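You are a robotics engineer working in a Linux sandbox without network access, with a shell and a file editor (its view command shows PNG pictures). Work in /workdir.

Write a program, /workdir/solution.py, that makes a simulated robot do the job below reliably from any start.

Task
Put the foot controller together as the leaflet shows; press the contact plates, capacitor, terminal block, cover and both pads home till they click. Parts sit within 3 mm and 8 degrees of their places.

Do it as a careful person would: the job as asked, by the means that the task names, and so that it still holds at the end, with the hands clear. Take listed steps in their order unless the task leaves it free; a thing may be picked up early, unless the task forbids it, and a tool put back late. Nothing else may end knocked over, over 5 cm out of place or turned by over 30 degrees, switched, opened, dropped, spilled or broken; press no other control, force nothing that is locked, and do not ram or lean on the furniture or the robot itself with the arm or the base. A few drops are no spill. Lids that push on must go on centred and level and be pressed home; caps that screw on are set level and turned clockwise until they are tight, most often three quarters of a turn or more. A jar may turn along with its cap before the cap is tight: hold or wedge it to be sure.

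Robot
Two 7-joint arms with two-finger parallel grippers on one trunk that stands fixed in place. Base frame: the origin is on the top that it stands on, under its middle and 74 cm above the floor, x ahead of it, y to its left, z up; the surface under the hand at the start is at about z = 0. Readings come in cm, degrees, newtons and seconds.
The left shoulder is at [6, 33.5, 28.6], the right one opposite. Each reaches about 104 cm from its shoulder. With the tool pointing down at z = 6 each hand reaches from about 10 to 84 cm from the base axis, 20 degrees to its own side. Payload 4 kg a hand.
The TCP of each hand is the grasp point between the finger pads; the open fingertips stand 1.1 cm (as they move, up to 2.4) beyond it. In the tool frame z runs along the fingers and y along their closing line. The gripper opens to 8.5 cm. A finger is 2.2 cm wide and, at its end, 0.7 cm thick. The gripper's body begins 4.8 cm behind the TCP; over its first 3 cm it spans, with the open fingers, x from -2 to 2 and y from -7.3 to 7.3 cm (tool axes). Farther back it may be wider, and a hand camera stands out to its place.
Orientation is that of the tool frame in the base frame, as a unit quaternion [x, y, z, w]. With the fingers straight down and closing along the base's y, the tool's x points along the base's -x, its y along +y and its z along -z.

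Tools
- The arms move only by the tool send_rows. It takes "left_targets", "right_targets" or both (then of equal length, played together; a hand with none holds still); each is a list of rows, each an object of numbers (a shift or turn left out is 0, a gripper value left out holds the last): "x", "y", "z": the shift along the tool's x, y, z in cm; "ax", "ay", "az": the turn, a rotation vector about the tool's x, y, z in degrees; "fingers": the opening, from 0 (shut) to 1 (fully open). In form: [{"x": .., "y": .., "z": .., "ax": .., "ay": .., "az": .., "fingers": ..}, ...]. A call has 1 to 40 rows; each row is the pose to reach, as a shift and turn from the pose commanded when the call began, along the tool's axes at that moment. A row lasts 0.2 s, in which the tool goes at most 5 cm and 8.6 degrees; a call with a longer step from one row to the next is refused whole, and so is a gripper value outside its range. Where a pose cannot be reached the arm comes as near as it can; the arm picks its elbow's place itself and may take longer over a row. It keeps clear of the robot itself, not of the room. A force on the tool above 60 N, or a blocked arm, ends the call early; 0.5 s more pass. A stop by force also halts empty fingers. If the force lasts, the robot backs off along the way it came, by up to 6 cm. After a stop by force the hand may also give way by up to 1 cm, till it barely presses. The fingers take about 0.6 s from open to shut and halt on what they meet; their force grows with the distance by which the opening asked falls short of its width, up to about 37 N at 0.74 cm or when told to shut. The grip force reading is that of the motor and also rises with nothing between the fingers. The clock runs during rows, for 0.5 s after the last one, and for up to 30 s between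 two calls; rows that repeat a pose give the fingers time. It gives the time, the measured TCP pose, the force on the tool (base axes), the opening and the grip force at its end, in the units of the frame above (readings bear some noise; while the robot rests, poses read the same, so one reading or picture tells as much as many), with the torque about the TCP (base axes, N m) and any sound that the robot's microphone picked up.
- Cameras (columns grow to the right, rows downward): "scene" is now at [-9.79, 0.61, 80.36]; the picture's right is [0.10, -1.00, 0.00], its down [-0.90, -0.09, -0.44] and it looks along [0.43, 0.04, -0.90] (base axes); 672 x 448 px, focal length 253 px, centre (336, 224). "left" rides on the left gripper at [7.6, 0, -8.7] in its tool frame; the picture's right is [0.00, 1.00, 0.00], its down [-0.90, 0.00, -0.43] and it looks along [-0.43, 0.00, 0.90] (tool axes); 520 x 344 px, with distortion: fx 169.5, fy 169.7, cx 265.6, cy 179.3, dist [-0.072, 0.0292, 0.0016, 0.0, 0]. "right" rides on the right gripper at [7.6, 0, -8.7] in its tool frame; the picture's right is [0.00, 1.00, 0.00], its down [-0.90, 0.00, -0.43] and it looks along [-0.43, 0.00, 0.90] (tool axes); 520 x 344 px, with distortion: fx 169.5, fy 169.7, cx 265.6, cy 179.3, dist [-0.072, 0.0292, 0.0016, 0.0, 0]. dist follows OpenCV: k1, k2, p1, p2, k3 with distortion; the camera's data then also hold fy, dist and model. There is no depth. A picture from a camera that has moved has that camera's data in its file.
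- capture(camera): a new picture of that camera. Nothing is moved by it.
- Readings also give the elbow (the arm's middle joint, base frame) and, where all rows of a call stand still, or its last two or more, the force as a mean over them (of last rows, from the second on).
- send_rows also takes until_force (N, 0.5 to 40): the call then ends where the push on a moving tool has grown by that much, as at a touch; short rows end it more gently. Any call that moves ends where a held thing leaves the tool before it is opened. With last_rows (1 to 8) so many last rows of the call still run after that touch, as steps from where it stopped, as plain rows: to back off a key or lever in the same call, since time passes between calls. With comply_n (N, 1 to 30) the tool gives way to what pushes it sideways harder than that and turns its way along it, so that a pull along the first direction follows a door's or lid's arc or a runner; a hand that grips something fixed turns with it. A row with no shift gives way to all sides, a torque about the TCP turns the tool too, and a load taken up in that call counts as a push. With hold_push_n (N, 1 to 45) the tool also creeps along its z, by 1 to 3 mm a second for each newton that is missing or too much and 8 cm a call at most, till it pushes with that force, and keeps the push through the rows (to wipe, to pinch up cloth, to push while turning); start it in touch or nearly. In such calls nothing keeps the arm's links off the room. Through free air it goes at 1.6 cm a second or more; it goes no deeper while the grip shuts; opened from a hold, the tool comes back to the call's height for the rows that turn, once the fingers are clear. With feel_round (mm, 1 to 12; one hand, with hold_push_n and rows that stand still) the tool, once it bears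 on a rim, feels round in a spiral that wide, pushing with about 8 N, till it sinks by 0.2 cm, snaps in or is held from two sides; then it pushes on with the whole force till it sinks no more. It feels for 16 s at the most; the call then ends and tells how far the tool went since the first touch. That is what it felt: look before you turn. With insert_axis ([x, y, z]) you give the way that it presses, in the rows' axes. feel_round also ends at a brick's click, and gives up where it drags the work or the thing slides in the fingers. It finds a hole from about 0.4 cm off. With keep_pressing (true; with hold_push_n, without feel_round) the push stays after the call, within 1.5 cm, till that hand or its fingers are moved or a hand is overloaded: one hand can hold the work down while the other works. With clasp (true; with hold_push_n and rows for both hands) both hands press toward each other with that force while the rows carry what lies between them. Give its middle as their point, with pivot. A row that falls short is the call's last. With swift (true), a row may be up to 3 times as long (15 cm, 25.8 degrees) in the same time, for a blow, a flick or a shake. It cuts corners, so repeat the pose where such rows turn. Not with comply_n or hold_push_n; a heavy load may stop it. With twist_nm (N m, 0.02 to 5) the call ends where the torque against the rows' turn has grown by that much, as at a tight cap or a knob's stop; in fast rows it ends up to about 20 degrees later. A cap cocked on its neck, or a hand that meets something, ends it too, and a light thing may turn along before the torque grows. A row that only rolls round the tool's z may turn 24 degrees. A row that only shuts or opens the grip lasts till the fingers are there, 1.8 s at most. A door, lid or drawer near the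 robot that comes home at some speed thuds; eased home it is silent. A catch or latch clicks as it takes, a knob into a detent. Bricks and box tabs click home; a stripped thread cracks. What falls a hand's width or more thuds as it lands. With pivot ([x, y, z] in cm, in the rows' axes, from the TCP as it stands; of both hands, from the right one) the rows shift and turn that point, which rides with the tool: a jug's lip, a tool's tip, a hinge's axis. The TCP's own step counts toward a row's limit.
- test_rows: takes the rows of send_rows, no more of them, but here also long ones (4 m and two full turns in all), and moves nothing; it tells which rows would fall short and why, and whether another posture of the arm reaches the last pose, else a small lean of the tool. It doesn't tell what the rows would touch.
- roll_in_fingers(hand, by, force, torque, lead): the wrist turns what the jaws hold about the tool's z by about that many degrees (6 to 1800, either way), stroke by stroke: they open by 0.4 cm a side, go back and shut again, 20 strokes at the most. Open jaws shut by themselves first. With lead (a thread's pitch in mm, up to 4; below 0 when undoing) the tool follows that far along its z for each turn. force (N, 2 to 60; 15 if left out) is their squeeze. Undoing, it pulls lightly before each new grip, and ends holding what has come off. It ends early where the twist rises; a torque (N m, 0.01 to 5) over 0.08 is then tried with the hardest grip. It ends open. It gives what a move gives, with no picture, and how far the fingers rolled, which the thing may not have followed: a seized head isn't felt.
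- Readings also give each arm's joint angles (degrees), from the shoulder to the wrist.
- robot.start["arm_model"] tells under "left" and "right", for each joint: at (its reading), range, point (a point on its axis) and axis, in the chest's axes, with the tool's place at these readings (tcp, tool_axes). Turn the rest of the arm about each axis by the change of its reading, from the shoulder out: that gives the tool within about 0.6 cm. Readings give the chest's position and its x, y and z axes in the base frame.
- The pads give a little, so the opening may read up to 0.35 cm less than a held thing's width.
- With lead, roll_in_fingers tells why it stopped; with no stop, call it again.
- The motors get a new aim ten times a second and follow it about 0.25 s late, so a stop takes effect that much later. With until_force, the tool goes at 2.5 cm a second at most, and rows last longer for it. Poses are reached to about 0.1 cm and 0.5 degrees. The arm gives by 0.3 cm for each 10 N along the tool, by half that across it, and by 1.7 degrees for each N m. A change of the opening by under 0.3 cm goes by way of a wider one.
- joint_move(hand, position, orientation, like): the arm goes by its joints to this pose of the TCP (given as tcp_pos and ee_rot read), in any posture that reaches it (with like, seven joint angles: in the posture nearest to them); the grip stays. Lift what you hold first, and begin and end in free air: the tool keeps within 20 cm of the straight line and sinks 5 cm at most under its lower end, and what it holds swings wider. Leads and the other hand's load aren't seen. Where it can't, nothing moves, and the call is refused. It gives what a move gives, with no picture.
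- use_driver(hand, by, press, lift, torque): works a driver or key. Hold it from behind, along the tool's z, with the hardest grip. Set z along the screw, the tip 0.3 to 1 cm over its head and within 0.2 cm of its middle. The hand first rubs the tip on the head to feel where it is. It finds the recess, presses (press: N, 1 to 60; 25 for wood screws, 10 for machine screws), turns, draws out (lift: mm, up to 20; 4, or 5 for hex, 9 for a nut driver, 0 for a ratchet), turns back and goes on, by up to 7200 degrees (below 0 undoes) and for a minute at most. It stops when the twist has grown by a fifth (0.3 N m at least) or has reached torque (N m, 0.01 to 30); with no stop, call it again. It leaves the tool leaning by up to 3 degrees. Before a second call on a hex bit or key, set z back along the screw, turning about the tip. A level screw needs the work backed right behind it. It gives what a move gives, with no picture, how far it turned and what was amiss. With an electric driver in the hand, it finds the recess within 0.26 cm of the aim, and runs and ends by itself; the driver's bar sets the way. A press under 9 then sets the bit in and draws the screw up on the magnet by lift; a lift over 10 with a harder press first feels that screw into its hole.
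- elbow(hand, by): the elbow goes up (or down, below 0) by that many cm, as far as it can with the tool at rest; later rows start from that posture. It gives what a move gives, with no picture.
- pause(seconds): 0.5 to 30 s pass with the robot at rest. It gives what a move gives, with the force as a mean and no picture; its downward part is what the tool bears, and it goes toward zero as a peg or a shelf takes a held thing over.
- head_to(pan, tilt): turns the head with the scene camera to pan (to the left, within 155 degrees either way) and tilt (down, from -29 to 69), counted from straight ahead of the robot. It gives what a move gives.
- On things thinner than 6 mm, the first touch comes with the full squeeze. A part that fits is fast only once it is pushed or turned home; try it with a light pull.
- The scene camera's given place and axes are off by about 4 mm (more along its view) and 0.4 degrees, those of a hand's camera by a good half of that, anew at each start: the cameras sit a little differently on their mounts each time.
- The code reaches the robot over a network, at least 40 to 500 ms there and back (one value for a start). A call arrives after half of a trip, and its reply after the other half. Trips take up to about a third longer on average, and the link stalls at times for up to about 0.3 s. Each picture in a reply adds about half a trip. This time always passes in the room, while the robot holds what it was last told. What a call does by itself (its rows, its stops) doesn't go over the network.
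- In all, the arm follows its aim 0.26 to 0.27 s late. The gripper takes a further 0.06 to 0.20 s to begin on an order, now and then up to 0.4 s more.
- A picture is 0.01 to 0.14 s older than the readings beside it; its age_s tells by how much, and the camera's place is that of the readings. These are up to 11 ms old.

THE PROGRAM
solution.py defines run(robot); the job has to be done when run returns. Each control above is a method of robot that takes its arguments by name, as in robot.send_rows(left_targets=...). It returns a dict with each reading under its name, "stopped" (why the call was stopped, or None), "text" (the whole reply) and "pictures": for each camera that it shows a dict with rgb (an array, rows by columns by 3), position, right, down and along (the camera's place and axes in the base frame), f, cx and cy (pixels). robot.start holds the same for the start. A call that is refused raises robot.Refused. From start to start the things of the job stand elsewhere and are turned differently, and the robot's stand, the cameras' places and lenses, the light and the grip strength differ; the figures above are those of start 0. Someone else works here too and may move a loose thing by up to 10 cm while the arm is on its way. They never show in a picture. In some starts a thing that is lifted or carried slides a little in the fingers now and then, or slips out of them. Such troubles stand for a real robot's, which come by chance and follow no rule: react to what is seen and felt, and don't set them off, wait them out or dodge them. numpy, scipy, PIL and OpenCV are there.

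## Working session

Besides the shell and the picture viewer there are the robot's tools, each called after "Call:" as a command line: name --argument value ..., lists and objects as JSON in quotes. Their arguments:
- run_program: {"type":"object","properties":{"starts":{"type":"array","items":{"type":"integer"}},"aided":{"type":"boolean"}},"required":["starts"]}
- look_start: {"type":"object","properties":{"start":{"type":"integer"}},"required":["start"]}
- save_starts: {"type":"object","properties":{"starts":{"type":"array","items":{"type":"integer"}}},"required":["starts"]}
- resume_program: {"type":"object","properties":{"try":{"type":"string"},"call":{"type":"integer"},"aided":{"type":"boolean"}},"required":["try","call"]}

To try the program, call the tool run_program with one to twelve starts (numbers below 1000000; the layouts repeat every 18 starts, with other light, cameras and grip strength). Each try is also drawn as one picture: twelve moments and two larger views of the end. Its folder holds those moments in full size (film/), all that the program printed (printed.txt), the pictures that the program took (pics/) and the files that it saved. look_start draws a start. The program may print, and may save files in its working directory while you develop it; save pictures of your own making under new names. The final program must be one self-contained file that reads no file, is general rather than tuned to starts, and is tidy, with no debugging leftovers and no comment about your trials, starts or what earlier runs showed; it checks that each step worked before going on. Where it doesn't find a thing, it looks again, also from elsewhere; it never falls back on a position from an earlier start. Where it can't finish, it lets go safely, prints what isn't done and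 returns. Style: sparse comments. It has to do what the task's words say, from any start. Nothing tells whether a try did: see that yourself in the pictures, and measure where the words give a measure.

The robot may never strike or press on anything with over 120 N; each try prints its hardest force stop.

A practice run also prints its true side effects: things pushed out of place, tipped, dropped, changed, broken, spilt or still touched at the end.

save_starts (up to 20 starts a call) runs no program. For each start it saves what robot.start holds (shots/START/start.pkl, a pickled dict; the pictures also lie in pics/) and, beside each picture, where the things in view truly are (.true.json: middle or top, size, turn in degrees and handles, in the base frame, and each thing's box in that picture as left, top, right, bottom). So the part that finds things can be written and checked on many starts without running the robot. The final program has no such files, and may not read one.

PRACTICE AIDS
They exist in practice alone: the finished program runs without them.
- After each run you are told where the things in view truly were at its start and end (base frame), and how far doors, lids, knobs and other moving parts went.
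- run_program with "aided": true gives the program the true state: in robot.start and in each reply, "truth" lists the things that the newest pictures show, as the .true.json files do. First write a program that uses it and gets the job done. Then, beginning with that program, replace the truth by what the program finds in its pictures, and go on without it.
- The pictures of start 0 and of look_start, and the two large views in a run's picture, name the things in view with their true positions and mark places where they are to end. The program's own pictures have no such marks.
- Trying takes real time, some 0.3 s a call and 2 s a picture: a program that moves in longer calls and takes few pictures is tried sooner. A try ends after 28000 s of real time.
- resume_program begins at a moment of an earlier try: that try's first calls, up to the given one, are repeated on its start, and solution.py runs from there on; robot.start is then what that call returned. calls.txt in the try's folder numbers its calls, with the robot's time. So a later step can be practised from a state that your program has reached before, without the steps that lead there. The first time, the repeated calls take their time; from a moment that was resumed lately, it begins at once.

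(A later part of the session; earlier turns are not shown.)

```bash
cd /workdir && cat dev/c_parts.py dev/e_arm.py
```

```text
def walls(length, width, thickness, low, high, x=0.0, y=0.0, **options):
    return ([box(thickness, width, low, high, x + s * (length - thickness) / 2, y, **options) for s in (-1, 1)]
            + [box(length, thickness, low, high, x, y + s * (width - thickness) / 2, **options) for s in (-1, 1)])


# ---------------------------------------------------------------- the kit

# A way to pinch a part: the closing line, the width along it, half the size of what the pads may bear on,
# and whether the fingers have room for it at the part's seat.
Pinch = namedtuple('Pinch', 'closing width extent fitting')


def faces(size, axes, fitting):
    return [Pinch(sign * np.eye(3)[i], size[i], np.divide(size, 2), axis in fitting)
            for i, axis in enumerate('xyz') if axis in axes for sign in (1, -1)]


def barrel(diameter, length, frame=np.eye(4), fitting=True):
    return [Pinch((frame @ turn(z=angle))[:3, 0], diameter, frame[:3, 2] * length / 2, fitting)
            for angle in range(0, 360, 15)]


class Kind:
    """A sort of thing. It looks the same after a turn by period (0: round) and, if it flips, upside down.
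    It is pinched about the point hold; to fit it, with the fingertips at height tip on it."""

    def __init__(self, name, shape, colours, pinches=(), hold=None, tip=0.15, period=180, clicks=False, flips=True,
                 tumbles=(), heights=(0.0,)):
        self.name, self.shape, self.colours, self.period = name, shape, colours.split(), period
        self.pinches, self.hold, self.tip = pinches, shape.middle if hold is None else np.array(hold), tip
        self.clicks, self.flips = clicks, flips
        self.stands = [shift(z=height) for height in heights]
        self.tumbles = [self.resting(turn(*tumble)) for tumble in tumbles]
        self.rests = [np.eye(4), *[twin for rest in self.tumbles for twin in self.twins(rest)], self.resting(turn(180))]

    def resting(self, pose):
        return shift(z=-apply(pose, self.shape.corners)[:, 2].min()) @ pose

    def twins(self, pose):
        return [pose @ turn(z=angle) for angle in range(0, 360, self.period or 15)]

    def rolled(self, pose, angle=180):
        return pose @ shift(*self.shape.middle) @ turn(angle) @ shift(*-self.shape.middle)

    def middle(self, pose):
        return apply(pose, self.shape.middle)

    def offset(self, pose, seat):
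        """How far a pose is from a seat, with 12 degrees counted as 0.35 cm."""
        axes = [0] if self is ROD else [0, 2] if self.period else [2]
        skew = max(abs(wrap(angle_between(pose[:3, axis], seat[:3, axis]), 180)) for axis in axes)
        return max(norm(self.middle(pose) - self.middle(seat)), skew * 0.35 / 12)


SIGNS = list(itertools.product((-1, 1), repeat=2))
POST, POCKET, SOCKET, BOSS = 4.8, -3.2, 2.9, -1.5

JIG = Shape([box(17, 9.2, 0, 0.7), *[box(1.41, 3.64, 0, 0.8, a * 9.255, b * 4.25) for a, b in SIGNS],
             *[box(3.93, 1.42, 0, 0.78, a * 7.995, b * 5.36) for a, b in SIGNS]], spacing=0.3)
BASE = Kind('base', Shape(
    [*JIG.solids, *walls(16.45, 8.65, 0.25, 0.7, 1.5, edges='t'), disc(0.9, 0.7, 2.5, POST),
     *walls(9, 5.1, 0.2, 0.7, 1.1, POCKET, edges='t'),
     *[wall for y in (-SOCKET, SOCKET) for wall in walls(3.2, 2, 0.2, 0.7, 1.1, POST, y, edges='t')]],
    [box(2.2, 1, 0.7, 0.71, POST, y, edges='t') for y in (-SOCKET, SOCKET)], 0.3), 'black wood')
LEAFLET = Kind('leaflet', Shape(
    [Prism(np.array([[-9.7, 0], [9.7, 0], [0, 26.5]]), -21, 21, frame=turn(z=90) @ turn(x=90))], spacing=1.0), 'paper glare')
BLOCK = Kind('porcelain block', Shape(
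    [box(8.35, 4.5, 0, 0.6, edges='b'), *walls(8.35, 4.5, 0.27, 0.6, 1.4, edges='tu'), box(5.8, 1.2, 0.6, 1.4),
     *[disc(0.5, 1.4, 2.55, x) for x in (-1.9, 1.9)]]),
    'white glare', faces((8.4, 4.5, 1.4), 'y', 'y'), hold=(0, 0, 0.7), tip=0.55, flips=False)
ROD = Kind('carbon rod', Shape([disc(1.2, -2.8, 2.8, frame=shift(z=0.6) @ turn(y=90))]), 'black',
           faces((5.6, 1, 1), 'x', 'x') + barrel(1.2, 4, turn(y=90), False), tip=0.35, heights=(0.8, 0.0))
CONTACT = Kind('contact plate', Shape([box(0.74, 3.78, 0, 2.18)]), 'brass glare', faces((0.8, 3.8, 2.2), 'xyz', 'y'),
               tip=1.05, clicks=True, tumbles=[(0, 90), (90, 0)])
PLATE = Kind('porcelain plate', Shape([box(5.6, 4.4, 0, 0.8)], [disc(0.66, 0, 0.8, x, edges='t') for x in (-1.9, 1.9)]),
             'white glare', faces((5.6, 4.4, 0.8), 'xyz', 'y'), tip=0.08)
TERMINAL = Kind('terminal block', Shape([box(2.57, 1.37, 0, 1.77)]), 'blue', faces((2.6, 1.4, 1.8), 'xyz', 'xy'),
                tip=1.0, clicks=True, tumbles=[(90, 0), (0, 90)])
CAPACITOR = Kind('capacitor', Shape([box(2.57, 1.37, 0, 1.97)]), 'yellow glare', faces((2.6, 1.4, 2), 'xyz', 'xy'),
                 tip=1.05, clicks=True, tumbles=[(90, 0), (0, 90)])
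SPRING = Kind('spring', Shape([disc(1.5, 0, 2.15)]), 'coil', barrel(1.6, 2.2) + faces((1.2, 1.2, 2.2), 'z', ''),
              tip=0.7, period=0, tumbles=[(90, 0)])
PLUNGER = Kind('plunger', Shape([disc(3.38, 0, 0.35), disc(2.56, 0.35, 3.32)]), 'green mint',
               barrel(2.6, 3.3) + faces((2, 2, 3.4), 'z', ''), tip=1.5, period=0, flips=False, tumbles=[(98, 0)])
COVER = Kind('cover', Shape([box(17, 9.17, 0, 2.73), box(2.55, 4.35, 2.73, 3.96, BOSS)],
                            [disc(2.83, 0, 2.73, POST, edges='t')]), 'cream glare', faces((2.6, 4.4, 1.2), 'xy', 'xy'),
             hold=(BOSS, 0, 3.35), tip=2.95, period=360, clicks=True, flips=False)
HEEL = Kind('heel pad', Shape([box(3.28, 5.06, 0, 1.17)]), 'black', faces((3.3, 5.1, 1.2), 'xyz', 'xy'), clicks=True,
            tumbles=[(0, 90)])
TOE = Kind('toe pad', Shape([disc(3.48, 0, 1.1)]), 'red', barrel(3.5, 1.1) + faces((2.6, 2.6, 1.2), 'z', ''), period=0,
           clicks=True, tumbles=[(90, 0)])

# The leaflet's steps: the part, its seat in the base's frame, and how far above the seat it starts to engage.
STEPS = [(BLOCK, (POCKET, 0, 0.7), 0.4),
         (ROD, (POCKET, 1.29, 1.3), 1.4), (ROD, (POCKET, -1.29, 1.3), 1.4),
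         (CONTACT, (POCKET - 3.4, 0, 1.3), 1.2), (CONTACT, (POCKET + 3.4, 0, 1.3), 1.2),
         (PLATE, (POCKET, 0, 2.5), 0.9),
         (CAPACITOR, (POST, SOCKET, 0.7), 0.4), (TERMINAL, (POST, -SOCKET, 0.7), 0.4),
         (SPRING, (POST, 0, 0.7), 1.8),
         (PLUNGER, (POST, 0, 1.5), 1.4),
         (COVER, (0, 0, 1.1), 1.3),
         (HEEL, (BOSS, 0, 4.3), 0.75), (TOE, (POST, 0, 4.1), 0.75)]


class Part:
    def __init__(self, kind, place, entry):
        self.kind, self.place, self.entry = kind, shift(*place), entry
        self.pose = self.held = self.width = None
        self.seated = self.astray = self.maybe_inverted = False
        self.misses = []


# ---------------------------------------------------------------- the gripper

def tip_reach(opening):
    """How far the fingertips stand beyond the TCP."""
    return float(np.interp(opening, [0, 1.5, 3, 4.5, 6, 8.5], [2.40, 2.43, 2.36, 2.17, 1.87, 1.09]))


def finger_solids(opening):
    tip, half = tip_reach(opening), opening / 2
    return [solid for s in (-1, 1) for solid in (box(2.2, 0.9, tip - 3.8, tip, y=s * (half + 0.45)),
                                                 box(2.2, 1.8, tip - 6.5, tip - 3.8, y=s * (half + 0.9)))]


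def hand_spheres(opening):
    """Spheres (x, y, z, radius) that stand for the fingers, gripper, camera and wrist."""
    tip, half = tip_reach(opening), opening / 2
    side = [(x, half + 0.38, tip - z, 0.38) for x in (-0.72, 0, 0.72) for z in (0.38, 1.1, 1.8)]
    side += [(x, half + y, tip - 0.15, 0.15) for x in (-0.95, 0.95) for y in (0.15, 0.6)]
    side += [(x, half + 0.55, tip - z, 0.55) for x in (-0.55, 0.55) for z in (2.4, 3.3)]
    side += [(0, half + 1.3, tip - 4.9, 1.4), (0, min(half + 3, 5.3), -6.6, 2), (0, 4, -9, 2.2), (5.8, 3, -15, 2.2)]
    middle = [(7.6, 0, -9.5, 2.2), *[(0, 0, -z, 4.7) for z in range(11, 36, 4)]]
    return np.vstack([side, np.array(side) * [1, -1, 1, 1], middle])


# ---------------------------------------------------------------- the robot

WIDE = 8.5
TRAVEL_HEIGHT = 4.6


def reach_limits(height):
    """How near to and far from its shoulder a wrist at that height may be, with the upper arm leaning forward."""
    return max(25.5, 12 + 1.1 * height), 72.4


def pose_at(coordinates):
    return shift(*coordinates[:3]) @ turn(*coordinates[3:5]) @ turn(z=coordinates[5]) @ DOWN


class Link:
    """Calls the robot, keeps its latest readings and counts the catches heard to take and not to give way."""

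    def __init__(self, robot):
        self.robot, self.readings, self.catches = robot, dict(robot.start), 0

    def call(self, control, **arguments):
        try:
            reply = getattr(self.robot, control)(**arguments)
        except self.robot.Refused as refusal:
            raise Trouble(f'{control} was refused: {refusal}') from None
        self.readings.update(reply)
        heard = str(reply.get('heard'))
        self.catches += heard.count('snap') - heard.count('pop')
        return reply


class Arm:
    def __init__(self, link, hand):
        self.link, self.hand = link, hand
        model = link.readings['arm_model'][hand]
        self.shoulder = np.add(link.readings['chest position'], [*model['point'][0][:2], model['point'][1][2]])
        self.sense = model['axis'][0][2]
        self.mount, self.calibrated = MOUNT, False
        self.aim = self.pose

    def reading(self, name):
        return self.link.readings[f'{self.hand}_{name}']

    @property
    def pose(self):
        pose = shift(*self.reading('tcp_pos'))
        pose[:3, :3] = Rotation.from_quat(self.reading('ee_rot')).as_matrix()
        return pose

    @property
    def opening(self):
        return self.reading('opening')

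    def view(self):
        self.link.call('pause', seconds=0.5)
        return View(self.link.call('capture', camera=self.hand)['pictures'][self.hand], self)

    def wrist(self, pose):
        return pose[:3, 3] - 31 * pose[:3, 2] - self.shoulder

    def coordinates(self, pose):
        """Position, lean and heading; the heading is unwrapped so that the wrist can roll between any two."""
        lean = swing([0, 0, -1], pose[:3, 2])
        outward = bearing(self.wrist(pose))
        return np.r_[pose[:3, 3], lean[:2], outward + (bearing(-(turn(*-lean) @ pose)[:3, 0]) - outward) % 360]

    def strain(self, pose):
        """0 for the easiest pose, 1 at the limit of the reach or of the wrist's roll."""
        wrist = self.wrist(pose)
        near, far = reach_limits(wrist[2])
        return max(1 - min(norm(wrist) - near, far - norm(wrist)) / 23.5,
                   abs(self.coordinates(pose)[5] - bearing(wrist) - 180) / 165)

    def path(self, keys):
        """Poses a row apart through the given coordinates, each drawn within reach."""
        poses = [pose_at(keys[0])]
        for a, b in zip(keys, keys[1:]):
            count = int(np.ceil(max(norm((b - a)[:3]) / 3, (norm((b - a)[3:5]) + abs(b - a)[5]) / 8)))
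            for pose in map(pose_at, np.linspace(a, b, count + 1)[1:]):
                x, y, z = wrist = self.wrist(pose)
                scale = np.sqrt(max(np.clip(norm(wrist), *reach_limits(z)) ** 2 - z * z, 0)) / np.hypot(x, y) - 1
                pose = shift(x * scale, y * scale) @ pose
                shares = np.linspace(0, 1, int(gap(poses[-1], pose)[0] / 3.5) + 2)[1:]
                poses += [blend(poses[-1], pose, share) for share in shares]
        return poses[1:]

    def rows(self, poses):
        rows, turned = [], np.zeros(3)
        for pose in poses:
            step = inv(self.aim) @ pose
            short = rotvec(step)
            ways = short * (1 + np.array([[0], [-360], [360]]) / max(norm(short), 1e-6))
            turned = ways[norm(ways - turned).argmin()]
            rows.append(dict(zip(('x', 'y', 'z', 'ax', 'ay', 'az'), map(float, np.r_[step[:3, 3], turned]))))
        return rows

    def can_follow(self, poses):
        poses = poses[::-1][::int(np.ceil(len(poses) / 40))][::-1]
        try:
            return 'short' not in self.link.call('test_rows', **{f'{self.hand}_targets': self.rows(poses)})['text']
        except Trouble:
            return False

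    def send(self, poses, opening=None, **options):
        """Plays the poses; tells whether that went without a stop."""
        rows = self.rows(poses)
        if opening is not None:
            rows = [dict(row, fingers=min(opening / WIDE, 1.0)) for row in rows]
        stopped = self.link.call('send_rows', **{f'{self.hand}_targets': rows}, **options)['stopped']
        self.aim = self.pose if stopped else poses[-1]
        if 'left the tool' in str(stopped):
            raise Trouble('it slipped out')
        return not stopped

    def follow(self, poses, opening=None):
        """Moves through free air and makes sure that the tool got there."""
        for stretch in np.array_split(poses, len(poses) // 30 + 1):
            free = self.send(stretch, opening)
            if gap(self.aim, self.pose)[0] > 0.45:
                self.link.call('pause', seconds=0.5)
            distance, angle = gap(self.aim, self.pose)
            self.aim = self.pose
            if not free or distance > 1.2 or angle > 3:
                raise Trouble(f'the {self.hand} arm was held up')

    def probe(self, start, goal, force, stride=0.25):
        """Moves by way of start to the goal till the push has grown by force; tells whether it met something."""
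        shares = np.linspace(0, 1, min(int(gap(start, goal)[0] / stride) + 2, 40))
        return not self.send([blend(start, goal, share) for share in shares], until_force=force)

    def fingers(self, opening):
        self.send([self.aim], opening)

    def unwind(self):
        """Rolls the wrist away from the end of its range, where the tool's heading doesn't tell which end it is."""
        roll = self.reading('joint angles')[6]
        if abs(roll) > 120:
            self.follow([self.aim @ turn(z=self.sense * np.sign(roll) * angle) for angle in range(8, 49, 8)])

    def tangled(self):
        joints = self.reading('joint angles')
        return abs(joints[0]) > 165 or joints[1] < -5 or abs(joints[2]) > 100

    def untangle(self):
        self.link.call('joint_move', hand=self.hand, position=self.reading('tcp_pos'), orientation=self.reading('ee_rot'),
                       like=[self.sense * bearing(self.wrist(self.pose)), 20, 0, 90, 0, 70, 0])
        self.aim = self.pose


# ---------------------------------------------------------------- the room

def lowest(pose, spheres):
    return (apply(pose, spheres[:, :3])[:, 2] - spheres[:, 3]).min()


def clearance(poses, spheres, things):
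    return gaps(np.array([apply(pose, spheres[:, :3]) for pose in poses]), spheres[:, 3], things).min()


class Room:
    """What the hands have to keep clear of: the robot itself, the known things, and whatever else hides the mat."""

    def __init__(self, arms, parts):
        self.parts, self.base, self.leaflet = parts, None, None
        posts = [disc(11, 0, 14), disc(7, 0, 80, -5), *[disc(12, 0, 70, *arm.shoulder[:2]) for arm in arms]]
        self.robot = [(Shape([post], spacing=5), np.eye(4)) for post in posts]
        self.cells = self.solid = self.on_mat = self.bare = self.clutter = None

    def things(self, without=None):
        fixed = [(kind.shape, pose) for kind, pose in ((BASE, self.base), (LEAFLET, self.leaflet)) if pose is not None]
        return fixed + [(part.kind.shape, part.pose) for part in self.parts if part.pose is not None and part is not without]

    def surroundings(self, part):
        """The things that might be taken for the part, and those that it cannot be inside."""
        others = [other for other in self.parts if other is not part and other.pose is not None]
        alike = [other for other in others if other.kind.colours[0] == part.kind.colours[0]]
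        solid = [(BASE.shape, self.base), *[(other.kind.shape, other.pose) for other in others if other.seated]]
        return [(other.kind.shape, other.pose) for other in alike], solid

    def chart(self, views):
        """Maps the unknown things that stand on the mat, and takes its surroundings to be strewn with low ones."""
        self.cells = np.moveaxis(np.mgrid[-60:61, -60:61, 0:8], 0, -1) + self.base[:3, 3]
        solid = self.solid = np.all([self.blocked(view) for view in views], 0)
        known = gaps(self.cells[:, :, 0] + 0.3 * UP, 0, self.things() + self.robot) < 1.5
        self.bare = ndimage.distance_transform_edt(known | ~solid[..., 0])
        patches = ndimage.label(grown(~solid[..., 0], 2))[0] * ~solid[..., 0]
        self.on_mat = filled_hull(np.argwhere(patches.T == np.bincount(patches[patches > 0]).argmax()), known.shape)
        solid[known | grown(~self.on_mat, 3)] = solid[grown(~self.on_mat, 9), 1:] = False
        self.carve(views[-1])

    def blocked(self, view):
        """The cells through which the picture does not show the mat."""
        margin = cv2.distanceTransform(cv2.medianBlur(view.mat.astype(np.uint8), 3), cv2.DIST_L2, 3)
        return sample(margin, view.project(self.cells)) * norm(self.cells - view.pose[:3, 3]) < 0.65 * view.focal[0]

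    def carve(self, view):
        """Clears from the map what the picture shows to be empty; what reaches the map's top is taken to be taller."""
        solid = self.solid
        solid &= self.blocked(view)
        solid &= grown(solid[..., 0], 2)[..., None]
        for level in range(1, solid.shape[2]):
            solid[..., level] &= grown(solid[..., level - 1], 1)
        solid = np.dstack([solid, *[solid[..., -1]] * 7, np.zeros_like(solid)])
        solid[~grown(self.on_mat, 4), :4] = True
        self.clutter = ndimage.distance_transform_edt(~solid)

    def crowding(self, poses, spheres):
        """How far the spheres reach into a margin around unknown things. Tall things topple, and count more."""
        if self.clutter is None:
            return 0.0
        centres = np.vstack([apply(pose, spheres[:, :3]) for pose in poses]) - self.cells[0, 0, 0]
        depth = 1.5 + np.tile(spheres[:, 3], len(poses)) - ndimage.map_coordinates(self.clutter, centres.T, order=1, cval=9)
        return depth.max(initial=0, where=centres[:, 2] < 4) + 3 * depth.max(initial=0, where=centres[:, 2] >= 4)

    def route(self, arm, start, goal, spheres, without=None):
        """Poses that lead up from start, across, and down to goal, turning where there is room."""
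        ends = [arm.coordinates(pose) for pose in (start, goal)]
        level = max(pose[2, 3] + max(TRAVEL_HEIGHT - lowest(pose, spheres), 0) for pose in (start, goal))
        things, options = self.things(without) + self.robot, []
        wanted = min(clearance([start, goal], spheres, things), 1.2) - 0.1
        if gap(start, goal)[0] < 8 and abs(ends[0][5] - ends[1][5]) < 30:
            poses = arm.path(ends) or [goal]
            if clearance(poses, spheres, things) > wanted:
                return poses
        crowding = self.crowding([start, goal], spheres)
        for extra, pull, (early, late) in itertools.product((0, 2.5, 11), (0, 0.5, 1), ((0.5, 0.5), (0, 1), (0, 0), (1, 1))):
            a, b = (np.r_[end[:2], level + extra, end[3:]] for end in ends)
            via = (a + b)[:3] / 2
            via[:2] += pull * (self.base[:2, 3] - via[:2])
            turning = [np.r_[via, a[3:] + share * (b - a)[3:]] for share in (early, late)]
            easing = [ends[1] + share * (b - ends[1]) for share in (0.5, 0.15, 0)]
            poses = arm.path([ends[0], a, *turning, b, *easing]) or [goal]
            fault = (3 * max(wanted - clearance(poses, spheres, things), 0)
                     + max(self.crowding(poses, spheres) - crowding, 0)
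                     + 5 * (max(map(arm.strain, poses)) > max(1.02, arm.strain(start))))
            if fault == 0:
                return poses
            options.append((fault + 0.01 * len(options), poses))
        return min(options, key=first)[1]

    def free_spots(self, part, count=4):
        """Bare places on the mat, near the base, with room around them for the part and the fingers."""
        floor, space = self.cells[:, :, 0], self.bare
        for shape, pose in self.things(part) + self.robot:
            space = np.minimum(space, shape.distance(apply(inv(pose), floor + 0.3 * UP)))
        merit = 5 * np.minimum(space - part.kind.shape.radius, 3.5) - norm(floor - self.base[:3, 3])
        merit[space < 0.6 * part.kind.shape.radius + 1] = -np.inf
        for _ in range(count):
            if np.isfinite(merit.max()):
                spot = floor[np.unravel_index(merit.argmax(), merit.shape)]
                merit[norm(floor - spot) < 8] = -np.inf
                yield spot
```

```bash
cd /workdir && cat tmp/t39.py; echo ------; cat tmp/t31.py; echo ------; cat tmp/t35.py; echo -----; cat dev/verify.py; cat dev/ev.sh; nproc
```

```text
exec(open('dev/off.py').read())
ims=[]
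for a in sys.argv[1:]:
    s,n=a.split(':'); v=load(glob.glob(f'runs/{s}/v{int(n):03d}_*')[0]); D=v.D; k=STEPS[D['index']][0]; P=D['poses'][D['index']]
    sc,p=seek(v,k,k.middle(P),5)[0]; print(a,sc)
    v.rgb=D['pic']['rgb'].astype(np.float32); ims.append(ov(v,[(k,p)],250,20))
    v.rgb=np.dstack([v.coloured(*k.colours),v.mat,v.masks['glare']]).astype(np.float32)*255; ims.append(ov(v,[(k,p)],250,20))
sheet(ims,4)
------
exec(open('dev/off.py').read())
from multiprocessing import Pool
cv2.setNumThreads(1)
def one(d):
    try: job,vs,bv=survey_job(d)
    except Exception as e: return d,'skip'
    job.bench_views=bv; base=job.room.base
    truth={}
    for v in bv:
        for t in v.D['truth'] or []: truth[(t['name'],round(t['centre'][0]),round(t['centre'][1]))]=t
    t0=time.process_time(); job.take_stock(); out=[]
    for p in job.parts:
        ts=[np.array(t['centre']) for k,t in truth.items() if k[0]==TN[p.kind.name]]
        if p.pose is None or not ts or min(norm(p.kind.middle(p.pose)-t) for t in ts)>1.2:
            out.append((p.kind.name,None if p.pose is None else apply(inv(base),p.pose[:3,3]).round(1).tolist(),[apply(inv(base),t).round(1).tolist() for t in ts]))
    return d,round(time.process_time()-t0),out
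ds=sorted(d for g in sys.argv[1:] for d in glob.glob(g))
with Pool(2) as P:
    for r in P.imap(one,ds): print(*r,flush=True)
------
exec(open('dev/off.py').read())
from multiprocessing import Pool
cv2.setNumThreads(1)
def one(n):
    S=pickle.load(open(f'shots/{n}/start.pkl','rb')); L=n%18
    base=flat(55.42,39.3,-135) if L in(3,4,5,7,11) else flat(21.4 if L==14 else 26.4,17 if L in(8,12) else 12,-90)
    v=View(S['pictures']['scene']); r=seek(v,BASE,np.array([35,0]),75)
    lf=find_leaflet([v],r[0][1])
    rgb=S['pictures']['right']['rgb']; w=View(S['pictures']['right'])
    return f"{n} L{L} base {r[0][0]:.2f} err {gap(r[0][1],base)[0]:.1f} 2nd {max([s for s,p in r if gap(p,base)[0]>5]+[0]):.2f} leaf {None if lf is None else apply(inv(base),lf[:3,3])[:2].round()} "+' '.join(str(np.array(S[h+'_joint angles'])[[0,1,2,6]].astype(int)) for h in HANDS)+f' mat {np.median(rgb[w.mat],0).astype(int)}'
with Pool(2) as P: print('\n'.join(P.map(one,range(int(sys.argv[1]),int(sys.argv[2])))))
-----
# montage + measures of the hidden parts from a clean run's own pictures: python3 dev/verify.py NNN
exec(open('dev/off.py').read())
from multiprocessing import Pool
cv2.setNumThreads(1)
def one(d):
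    n=int(d.split('start')[1]); L=n%18
    base=flat(55.42,39.3,-135) if L in(3,4,5,7,11) else flat(21.4 if L==14 else 26.4,17 if L in(8,12) else 12,-90)
    vs=[]
    for f in sorted(glob.glob(d+'/pics/*.png')):
        if 'scene' in f: continue
        P=json.load(open(f[:-4]+'.json'))
        if P['position'][2]>20 or norm(np.array(P['position'][:2])-base[:2,3])>13: continue
        P['rgb']=cv2.imread(f)[...,::-1]; v=View(P); v.name=f'{n} '+f.split('/')[-1][:3]; v.blind[240:]=True
        v.base=refine(BASE,base,[v],(.3,.3,.3,.3,.3,.3),reaches=(8,5,3,2,1.5)); vs.append(v)
    ims=[];txt=[]
    for idx in ((1,2),(8,),(5,9)):
        def fits(v): return [(STEPS[i][0],refine(STEPS[i][0],v.base@shift(*STEPS[i][1]),[v]),v.base@shift(*STEPS[i][1])) for i in idx]
        sc=[min(support(k,p,v) for k,p,s in fits(v)) for v in vs]
        v=[v for v,s in zip(vs,sc) if s>max(sc)-.08][-1]
        txt+=[f'{k.name.split()[-1]} {norm((p-s)[:2,3]):.2f}cm'+(f'/{gap(p,s)[1]:.0f}deg' if k.period else '') for k,p,s in fits(v)]
        X,Y=np.meshgrid(np.arange(-8.5,8.5,.065),np.arange(4.8,-4.8,-.065))
        im=np.ascontiguousarray(samp(v.rgb,v.project(apply(v.base,np.stack([X,Y,X*0+2],-1))),cv2.INTER_CUBIC)[...,::-1].clip(0,255).astype(np.uint8))
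        cv2.putText(im,v.name,(3,12),0,.4,(0,255,255),1); ims.append(im)
    return n,txt,ims
with Pool(2) as P: R=P.map(one,sorted(glob.glob(f'runs/{sys.argv[1]}_start*')))
for n,t,_ in R: print(n,'; '.join(t))
sheet([i for r in R for i in r[2]],6)
#!/bin/bash
# events of a run
for d in /workdir/runs/$1_start*; do echo "== ${d##*/}"; grep -E "TROUBLE|EXTRA|STOP|pop|thud|study|untangle|FELL|press|check_slide|let_go|TEST| 0\.[0-5][0-9] v" $d/log.txt | cut -c1-${2:-170}; done
2
```

```bash
cd /workdir && cat dev/off.py && cat dev/hooks.py && cat dev/z_debug.py && cat dev/h_drop.py && df -h /workdir | tail -1
```

```text
# offline helpers: exec(open('dev/off.py').read())
for f in ['a_geo','b_shape','c_parts','d_vision','e_arm','f_plan','g_job','tools']: exec(open(f'/workdir/dev/{f}.py').read())
import types,time,json
KINDS={'porcelain block':BLOCK,'carbon rod':ROD,'contact plate':CONTACT,'porcelain plate':PLATE,'terminal block':TERMINAL,'capacitor':CAPACITOR,'return spring':SPRING,'plunger':PLUNGER,'controller cover':COVER,'heel pad':HEEL,'toe pad':TOE}
def load(f,mount=None):
    D=pickle.load(open(f,'rb')); h=D.get('hand','right'); arm=None
    if h!='scene':
        L=D['last']; T=shift(*L[h+'_tcp_pos']); T[:3,:3]=Rotation.from_quat(L[h+'_ee_rot']).as_matrix()
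        arm=types.SimpleNamespace(pose=T,opening=L[h+'_opening'],mount=D.get('mount',MOUNT) if mount is None else mount,hand=h)
    v=View(D['pic'],arm); v.D=D; v.name='/'.join(f.split('/')[-2:])[4:-4]; v.hand=h
    return v
def ov(v,items,size=300,pad=10):
    return overlay(v,[(k.shape,T) for k,T in items],size,pad)
TN={k.name:n for n,k in KINDS.items()}
def fakejob(n):
    S=pickle.load(open(f'/workdir/shots/{n%18}/start.pkl','rb'))
    return Job(types.SimpleNamespace(start=S))
def survey_job(d):
    n=int(d.split('start')[1]); job=fakejob(n); fs=sorted(glob.glob(d+'/v0*_x_*.pkl')); D=pickle.load(open(fs[-1],'rb'))
    job.room.base,job.room.leaflet=D['base'],D['leaflet']
    mounts={}
    for f in sorted(glob.glob(d+'/v0[0-3]*.pkl')):
        E=pickle.load(open(f,'rb')); mounts[E['hand']]=E['mount']
    vs=[load(f,mounts[pickle.load(open(f,'rb'))['hand']]) for f in fs]
    return job,vs,[v for v in vs if v.name.endswith('x_survey')]
trace(Arm,'untangle',lambda s,r:s.reading('joint angles')); trace(Job,'calibrate'); trace(Job,'survey')
trace(Job,'fit_mounts',lambda s,r,*a:f'{s.room.base[:3,3]} {bearing(s.room.base[:3,0]):.2f} '+' '.join(f'{x.mount[:3,3]} {rotvec(inv(MOUNT)@x.mount)}' for x in s.arms))
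trace(Job,'take_stock',lambda s,r,*a:[p.kind.name for p in s.parts if p.pose is None])
trace(Job,'close_look',lambda s,r,p:f'{p.kind.name} {r[0]:.2f} v{G.n} '+vs(p,r[1]))
_mo=make_out
def make_out(*a):
    r=_mo(*a); G.score=r[0]; return r
trace(Job,'study',lambda s,r,p:f'{p.kind.name} {r[0]:.2f} v{G.n} '+vs(p,r[1]))
trace(Job,'choose',lambda s,r,p:f'{r.arm.hand} cost {r.cost:.1f} w {r.grip.pinch.width} o {r.grip.opening:.1f} fit {r.grip.fitting} lean {angle_between(-UP,r.grip.tool[:3,2]):.0f}>{angle_between(-UP,(r.goal@inv(p.pose)@r.grip.tool)[:3,2]):.0f} up {r.goal[2,2]:.0f}')
trace(Job,'pick',lambda s,r,*a:''); trace(Job,'insert'); trace(Job,'release'); trace(Job,'inspect'); trace(Job,'secure'); trace(Job,'press',lambda s,r,p:p.kind.name)
trace(Job,'fell_home',lambda s,r,p:r) if 0 else 0
trace(Job,'let_go',lambda s,r,p:vs(p,p.pose)[:26])
trace(Job,'check_slide',lambda s,r,p,*a:f'v{G.n} '+vs(p,s.arm.pose@p.held))
trace(Job,'carry',lambda s,r,p,*a:f' open {s.arm.opening} F {s.arm.reading("grip_force")}')
trace(Arm,'probe',lambda s,r,start,goal,*a:f'{r} {G.job.room.base[:3,:3].T@(s.pose-goal)[:3,3]}')
_fh=Job.fell_home
def fell_home(s,p):
    r=_fh(s,p)
    if r: print('FELL HOME',p.kind.name)
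    return r
Job.fell_home=fell_home


# ================= dev only
import pickle, time, traceback, functools, sys
np.set_printoptions(precision=2, suppress=True, linewidth=200)
TRUE={'porcelain block':'porcelain block','carbon rod':'carbon rod','contact plate':'contact plate','porcelain plate':'porcelain plate','terminal block':'terminal block','capacitor':'capacitor','spring':'return spring','plunger':'plunger','cover':'controller cover','heel pad':'heel pad','toe pad':'toe pad'}
class G: n=0; job=None; truth=None; part=None; calls=0; stack=[]; log=None; notes=[]
_print=print
def log(*a):
    _print(f'[{G.calls} {G.job.link.readings["clock"] if G.job else 0:.0f}s]',*a,file=G.log); G.log.flush()
def print(*a): log('PRINT',*a); G.notes.append(' '.join(map(str,a)))
def inb(p): return apply(inv(G.job.room.base),p)
def vs(part,pose):
    if pose is None: return 'none'
    m=part.kind.middle(pose); s=f'b{inb(m)} lean {norm(swing([0,0,1],pose[:3,2])):.0f}'
    ts=[t for t in G.truth or [] if t['name']==TRUE[part.kind.name]]
    if ts:
        t=min(ts,key=lambda t:norm(m-t['centre']))
        s+=f' ERR {m-t["centre"]} yaw {wrap(bearing(pose[:3,0])-t["yaw"],part.kind.period) if part.kind.period else 0:.1f} ttilt {t["tilt"]}'
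    return s
_call=Link.call
def call(self,control,**a):
    r=_call(self,control,**a); G.calls+=1
    if r.get('heard'): log('  HEARD',r['heard'],G.stack[-1:])
    if control=='send_rows':
        ex=[k for k in r if k not in self.robot.start and not any(w in k for w in('mean force','joints allow','heard','stopped in row'))]
        if ex: log('  EXTRA',{k:r[k] for k in ex})
        if r['stopped'] and 'as much as was asked' not in r['stopped']: log('  STOP',r['stopped'],G.stack[-1:])
    if control=='test_rows' and 'short' in r['text']: log('  TEST',r['text'][:300].replace('\n',' '))
    if control=='capture':
        G.n+=1; G.truth=r.get('truth'); h=a['camera']; arm=[x for x in G.job.arms if x.hand==h]
        name=f'v{G.n:03d}_{G.part.kind.name.replace(" ","-") if G.part else "x"}_{"-".join(G.stack[-2:])}'
        pickle.dump(dict(hand=h,pic=r['pictures'][h],truth=G.truth,last={k:v for k,v in self.readings.items() if k not in('pictures','truth','text','arm_model')},mount=arm[0].mount if arm else None,
            base=G.job.room.base,leaflet=G.job.room.leaflet,poses=[p.pose for p in G.job.parts],index=G.job.parts.index(G.part) if G.part else None,held=getattr(G.part,'held',None)),open(name+'.pkl','wb'))
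    return r
Link.call=call
def trace(cls,name,after=None):
    if not hasattr(cls,name): return
    f=getattr(cls,name)
    def g(self,*a,**k):
        if a and isinstance(a[0],Part): G.part=a[0]
        G.stack.append(name)
        try: r=f(self,*a,**k)
        except Trouble as t: log(name,'TROUBLE',t); raise
        finally: G.stack.pop()
        if after: log(name,after(self,r,*a))
        return r
    setattr(cls,name,g)
exec(HOOKS)
_init=Job.__init__
def init(self,robot): _init(self,robot); G.job=self
Job.__init__=init
_run=run
def run(robot):
    G.log=open('log.txt','w'); t=time.process_time()
    try: _run(robot)
    except Exception: log(traceback.format_exc()); G.notes.append('CRASH '+traceback.format_exc()[-300:])
    _print('done',sum(p.seated for p in G.job.parts),'cpu',round(time.process_time()-t),'|',' | '.join(G.notes)[-700:])
_carry=Job.carry
def carry(s,part,goal,height):
    n=getattr(part,'drops',0); rng=np.random.default_rng(int(s.link.readings['clock']*10))
    part.drops=n+1
    if n<1 and rng.random()<RATE.get(part.kind.name,0.6):
        arm=s.arm; hover=shift(z=height)@goal@inv(part.held)
        lift=[shift(z=share*HOVER)@arm.aim for share in (0.1,0.4,1)]
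        poses=lift+s.room.route(arm,lift[-1],hover,loaded(part.kind,part.held,part.width),part)
        k=int(rng.integers(max(3,len(poses)-9),len(poses)-2))
        arm.follow(poses[:k]); log('DROP',part.kind.name)
        arm.send(poses[k:k+2],part.width+1.5)
        raise Trouble('drop')
    return _carry(s,part,goal,height)
Job.carry=carry
RATE={'spring':.9,'plunger':.9,'heel pad':.8,'toe pad':.8,'porcelain block':.4,'carbon rod':.4,'contact plate':.5}
def assemble(s):
    s.prepare()
    for part in s.parts:
        for _ in range(8):
            try: s.fit(part)
            except Trouble as t:
                if str(t)!='drop': print(part.kind.name[:9],t)
                with suppress(Trouble): s.let_go(part)
            if part.seated or part.pose is None: break
        if not part.seated: print('FAILED',part.kind.name); s.link.catches+=part.kind.clicks
Job.assemble=assemble
/dev/vda        252G  6.4G   75G   8% /
```

```bash
cd /workdir && cat dev/a_geo.py dev/b_shape.py dev/f_plan.py
```

```text
"""Assembles the foot controller. Lengths are in cm, angles in degrees, poses are 4x4 matrices."""
import itertools
from collections import namedtuple
from contextlib import suppress

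import cv2
import numpy as np
from scipy import ndimage
from scipy.spatial.transform import Rotation

HANDS = ('left', 'right')
UP = np.array([0.0, 0.0, 1.0])


class Trouble(Exception):
    """A step did not work out."""


# ---------------------------------------------------------------- poses

def shift(x=0.0, y=0.0, z=0.0):
    pose = np.eye(4)
    pose[:3, 3] = x, y, z
    return pose


def turn(x=0.0, y=0.0, z=0.0):
    pose = np.eye(4)
    pose[:3, :3] = cv2.Rodrigues(np.radians([x, y, z]))[0]
    return pose


def flat(x, y, yaw=0.0, z=0.0):
    return shift(x, y, z) @ turn(z=yaw)


def inv(pose):
    out = np.eye(4)
    out[:3, :3] = pose[:3, :3].T
    out[:3, 3] = -pose[:3, :3].T @ pose[:3, 3]
    return out


def apply(pose, points):
    return np.asarray(points, float) @ pose[:3, :3].T + pose[:3, 3]


def rotvec(pose):
    return Rotation.from_matrix(pose[:3, :3]).as_rotvec(degrees=True)


def norm(vector):
    return np.linalg.norm(vector, axis=-1)


def first(pair):
    return pair[0]


def ranked(options):
    """The options of finite cost, the cheapest first; each begins with its cost."""
    return sorted((option for option in options if np.isfinite(option[0])), key=first)


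def bearing(vector):
    return float(np.degrees(np.arctan2(vector[1], vector[0])))


def wrap(angle, period=360.0):
    return (angle + period / 2) % period - period / 2


def gap(a, b):
    """Distance and angle between two poses."""
    return norm(a[:3, 3] - b[:3, 3]), norm(rotvec(inv(a) @ b))


def blend(a, b, share):
    step = inv(a) @ b
    return a @ shift(*share * step[:3, 3]) @ turn(*share * rotvec(step))


def angle_between(a, b):
    return float(np.degrees(np.arccos(np.clip(np.dot(a, b) / norm(a) / norm(b), -1, 1))))


def swing(a, b):
    """Rotation vector of the shortest turn from direction a to direction b."""
    axis = np.cross(a, b)
    return axis / max(norm(axis), 1e-9) * angle_between(a, b)


DOWN = turn(y=180)
MOUNT = shift(7.6, 0, -8.7) @ turn(z=90) @ turn(x=-25.46)


def tool_at(x, y, z, yaw, tilt=0.0):
    return flat(x, y, yaw, z) @ DOWN @ turn(y=tilt)


# ---------------------------------------------------------------- shapes

class Prism:
    """A convex outline drawn out along z. Of its edges, those named can be seen: top, bottom, upright."""

    def __init__(self, outline, low, high, edges='tbu', frame=None):
        frame = np.eye(4) if frame is None else frame
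        count, axes = len(outline), frame[:3, :3].T
        side = np.roll(outline, -1, 0) - outline
        normals = np.c_[side[:, 1], -side[:, 0], np.zeros(count)] / norm(side)[:, None] @ axes
        bottom, top = (apply(frame, np.c_[outline, np.full(count, z)]) for z in (low, high))
        self.corners = np.vstack([bottom, top])
        self.normals = np.vstack([normals, -axes[2], axes[2]])
        self.offsets = np.sum(self.normals * np.vstack([bottom, bottom[0], top[0]]), 1)
        ends = zip([*bottom, *top, *bottom], [*np.roll(bottom, 1, 0), *np.roll(top, 1, 0), *top])
        self.wire = np.unique(np.vstack([np.linspace(a, b, int(norm(b - a) / 4) + 2) for a, b in ends]), axis=0)
        self.edges = []
        for i in range(count):
            j = (i + 1) % count
            if 't' in edges:
                self.edges.append((top[i], top[j], normals[i], axes[2], True))
            if 'b' in edges:
                self.edges.append((bottom[i], bottom[j], normals[i], -axes[2], True))
            if 'u' in edges:
                self.edges.append((bottom[i], top[i], normals[i], normals[i - 1], count == 4))

    def hides(self, eye, points):
        start = self.normals @ eye - self.offsets + 0.01
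        rate = (points - eye) @ self.normals.T
        rate[np.abs(rate) < 1e-9] = 1e-9
        enter = np.where(rate < 0, -start / rate, 0).max(1)
        leave = np.where(rate > 0, -start / rate, 1).min(1)
        return enter < np.minimum(leave, 1)

    def distance(self, points):
        return (points @ self.normals.T - self.offsets).max(-1)


def box(length, width, low, high, x=0.0, y=0.0, **options):
    return Prism(np.array([[1, 1], [-1, 1], [-1, -1], [1, -1]]) * [length / 2, width / 2] + [x, y], low, high, **options)


def disc(diameter, low, high, x=0.0, y=0.0, **options):
    angles = np.arange(24) * np.pi / 12
    return Prism(np.c_[np.cos(angles), np.sin(angles)] * diameter * 0.503 + [x, y], low, high, **options)


class Shape:
    """Solid prisms, and marks that only add edges, with points sampled along the edges."""

    def __init__(self, solids, marks=(), spacing=0.2):
        self.solids = solids
        self.corners = np.vstack([solid.corners for solid in solids])
        self.size = np.ptp(self.corners, axis=0)
        self.middle = self.corners.min(0) + self.size / 2
        self.radius = norm(self.corners - self.middle).max()
        rows = []
        for prism in [*solids, *marks]:
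            for a, b, left, right, sharp in prism.edges:
                count = int(norm(b - a) / spacing + 0.7)
                rows += [np.r_[a + (b - a) * (k + 0.5) / count, (b - a) / norm(b - a), left, right, sharp]
                         for k in range(count)]
        self.points, self.tangents, self.left, self.right, sharp = np.split(np.array(rows), [3, 6, 9, 12], 1)
        self.sharp = sharp[:, 0] > 0

    def hides(self, eye, points):
        return np.any([solid.hides(eye, points) for solid in self.solids], 0)

    def distance(self, points):
        return np.min([solid.distance(points) for solid in self.solids], 0)

    def edges_from(self, eye):
        """Points and directions of the edges that face the eye, and which of them are outlines."""
        sight = eye - self.points
        left, right = np.sum(sight * self.left, 1) > 0, np.sum(sight * self.right, 1) > 0
        seen = np.flatnonzero((left ^ right) | (left & self.sharp))
        seen = seen[~self.hides(eye, self.points[seen])]
        return self.points[seen], self.tangents[seen], (left ^ right)[seen]


def gaps(centres, radii, things):
    """The gap between each sphere and the things; 3 at most."""
    least, radii = np.full(centres.shape[:-1], 3.0), np.broadcast_to(radii, centres.shape[:-1])
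    for shape, pose in things:
        local = apply(inv(pose), centres)
        near = (np.abs(local - shape.middle) - shape.size / 2).max(-1) < radii + least
        if near.any():
            least[near] = np.minimum(least[near], shape.distance(local[near]) - radii[near])
    return least


# ---------------------------------------------------------------- planning

# A fitting grip takes the part to its seat; any other only brings it nearer or turns it more upright.
Grip = namedtuple('Grip', 'cost tool pinch opening fitting')
Plan = namedtuple('Plan', 'cost arm grip goal')
FINGER_ROOM = 1.2
HOVER = 3.5
DETOUR = 8.0


def approach(tool, distance):
    """Where the tool starts down from so that the fingers pass on both sides of a part."""
    way = UP - tool[2, 1] * tool[:3, 1]
    return shift(*distance * way / norm(way)) @ tool


def tool_across(closing, tilt):
    tool = tool_at(0, 0, 0, bearing(closing) - 90, tilt)
    return turn(*swing(tool[:3, 1], closing)) @ tool


def loaded(kind, held, opening):
    points = apply(held, kind.shape.points[::4])
    return np.vstack([hand_spheres(opening), np.c_[points, np.zeros(len(points))]])


def lean_cost(tool):
    lean = angle_between(-UP, tool[:3, 2])
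    return 0.5 * (lean / 10) ** 1.5 if lean < 70 else np.inf


def pose_cost(room, arm, tool, spheres, part=None, least=0.08):
    """How awkward it is to come down to a pose; infinite if that can't be done."""
    poses = [approach(tool, distance) for distance in (0, 1.5, HOVER)]
    strain = max(arm.strain(poses[0]), arm.strain(poses[-1]))
    if strain > 1:
        return np.inf
    space = min(clearance(poses, spheres, room.things(part)), clearance(poses, spheres, room.robot) / 3)
    if space < least:
        return np.inf
    return 2 * strain ** 4 + lean_cost(tool) + 3 * max(0.8 - space, 0) + 2 * room.crowding(poses, spheres)


def fitting_grips(part):
    kind, pose = part.kind, part.pose
    pinches = [pinch for pinch in kind.pinches if pinch.fitting]
    for pinch, tilt in itertools.product(pinches, range(-56, 57, 8)):
        tips = inv(pose) @ tool_across(pose[:3, :3] @ pinch.closing, tilt)
        tips[:3, 3] = *(kind.hold + 1.7 * tips[:3, 2])[:2], kind.tip + 1.1 * abs(tips[2, 0])
        tool, opening = pose @ tips @ shift(z=-tip_reach(pinch.width)), pinch.width + FINGER_ROOM
        if angle_between(-UP, tips[:3, 2]) < 25 and abs(tool[2, 1]) < 0.45 and lowest(tool, hand_spheres(opening)) > 0.05:
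            yield Grip(0.3 * any(other.width > pinch.width for other in pinches), tool, pinch, opening, True)


def landings(kind, held):
    """Costs and ways to rest a held part on the bench, the best first."""
    tools = [(rest @ inv(held), rest) for rest in kind.rests]
    return sorted(((lean_cost(tool) + 20 * (1 - rest[2, 2]), rest) for tool, rest in tools
                   if abs(tool[2, 1]) < 0.2 and np.isfinite(lean_cost(tool))), key=first)


def moving_grips(room, part):
    """For each pinch and tilt, the grip that has the best bite on the part and room for the fingers."""
    kind, pose, things = part.kind, part.pose, room.things(part)
    lattice = np.mgrid[-1.5:1.6:0.3, 0:1, -1.4:1.5:0.2].reshape(3, -1).T
    cube = np.mgrid[-1:1.1:0.5, -1:1.1:0.5, -1:1.1:0.5].reshape(3, -1).T
    for pinch, tilt in itertools.product(kind.pinches, range(-64, 65, 8)):
        tips = shift(*apply(pose, kind.hold)) @ tool_across(pose[:3, :3] @ pinch.closing, tilt)
        held = inv(tips) @ pose
        rests = landings(kind, held) if abs(tips[2, 1]) < 0.75 and np.isfinite(lean_cost(tips)) else []
        if not rests:
            continue
        patch = apply(held, kind.hold + cube * pinch.extent) - lattice[:, None]
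        bite = np.minimum(1.1 - np.abs(patch[..., 0]), -patch[..., 2]).max(1)
        offsets, bite = lattice[bite > 0.45] - [0, 0, tip_reach(pinch.width)], bite[bite > 0.45]

        def space(frame, extra, obstacles):
            spheres = hand_spheres(pinch.width + extra)
            centres = apply(frame, offsets[:, None] + spheres[:, :3])
            return np.minimum(gaps(centres, spheres[:, 3], obstacles), centres[..., 2] - spheres[:, 3]).min(1)

        costs = (8 * np.maximum(0.9 - bite, 0) + 0.5 * np.abs(offsets[:, 0])
                 + 10 * np.maximum(0.1 - space(rests[0][1] @ inv(held), 0, []), 0))
        costs[space(tips, 0.3, [(kind.shape, pose)]) < 0.05] = np.inf
        for extra, penalty in ((FINGER_ROOM, 0), (FINGER_ROOM / 2, 2)):
            free = np.minimum(space(tips, extra, things), space(approach(tips, 1.5), extra, things))
            total = np.where(free > 0.09, costs + 4 * np.maximum(0.3 - free, 0), np.inf)
            if np.isfinite(total.min()):
                tool = tips @ shift(*offsets[total.argmin()])
                yield Grip(DETOUR + penalty + total.min(), tool, pinch, pinch.width + extra, False)


def seats(room, arm, part, held, width):
    """Costs and poses at which the held part can go onto its seat, the best first."""
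    spheres = hand_spheres(width + 0.8)
    return ranked((pose_cost(room, arm, shift(z=0.7) @ pose @ inv(held), spheres, part), pose)
                  for pose in part.kind.twins(room.base @ part.place))


def lay_bys(room, arm, part, held, width, spots):
    """Costs and poses at which the held part can be set down on the mat, the best first."""
    spheres = loaded(part.kind, held, width + FINGER_ROOM)
    poses = [flat(*spot[:2], yaw) @ shift(*-part.kind.middle(rest)[:2]) @ rest
             for _, rest in landings(part.kind, held)[:1] for spot in spots for yaw in range(0, 360, 30)]
    return ranked((pose_cost(room, arm, shift(z=0.7) @ pose @ inv(held), spheres, part) + 20 * (1 - pose[2, 2]), pose)
                  for pose in poses)


def plans(room, arms, part, grips):
    """Ways to take the part and set it down, the easiest first. Each arm comes with a cost for using it."""
    found, spots = [], list(room.free_spots(part))
    for cost, arm, grip in ranked((grip.cost + bias + pose_cost(room, arm, grip.tool, hand_spheres(grip.opening), part),
                                   arm, grip) for grip in grips for arm, bias in arms):
        if len(found) >= 16 and cost > min(found, key=first).cost - 1:
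            break
        load = room, arm, part, inv(grip.tool) @ part.pose, grip.pinch.width
        found += [Plan(cost + more, arm, grip, goal) for more, goal in
                  (seats(*load) if grip.fitting else lay_bys(*load, spots))[:1]]
    return ranked(found)


def all_plans(room, arms, part):
    direct = plans(room, arms, part, fitting_grips(part))
    yield from (plan for plan in direct if plan.cost < DETOUR)
    yield from ranked([plan for plan in direct if plan.cost >= DETOUR] + plans(room, arms, part, moving_grips(room, part)))


def lookouts(room, arms, point, aim, heading):
    """Arms and poses from which the point is seen at aim in the tool's frame, the easiest first."""
    found, spheres = [], hand_spheres(WIDE)
    for (arm, bias), yaw, tilt in itertools.product(arms, range(0, 360, 15), range(-45, 46, 15)):
        pose = tool_at(*point, yaw, tilt) @ shift(*np.negative(aim))
        if lowest(pose, spheres) > 3:
            while room.crowding([pose], spheres):
                pose, bias = shift(z=2) @ pose, bias + 1
            wanted = arm.coordinates(arm.aim)[5] if heading is None else heading
            cost = pose_cost(room, arm, pose, spheres, least=0.6) + bias + abs(arm.coordinates(pose)[5] - wanted) / 40
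            found.append((cost, arm, pose))
    return ranked(found)


def squared(kind, pinch, held):
    """The part's pose in the tool's frame once the fingers have centred it and turned its faces to theirs."""
    hold = apply(held, kind.hold)
    squaring = turn(*swing(held[:3, :3] @ pinch.closing, [0, 1, 0]))
    return shift(hold[0], 0, hold[2]) @ squaring @ shift(*-hold) @ held
```

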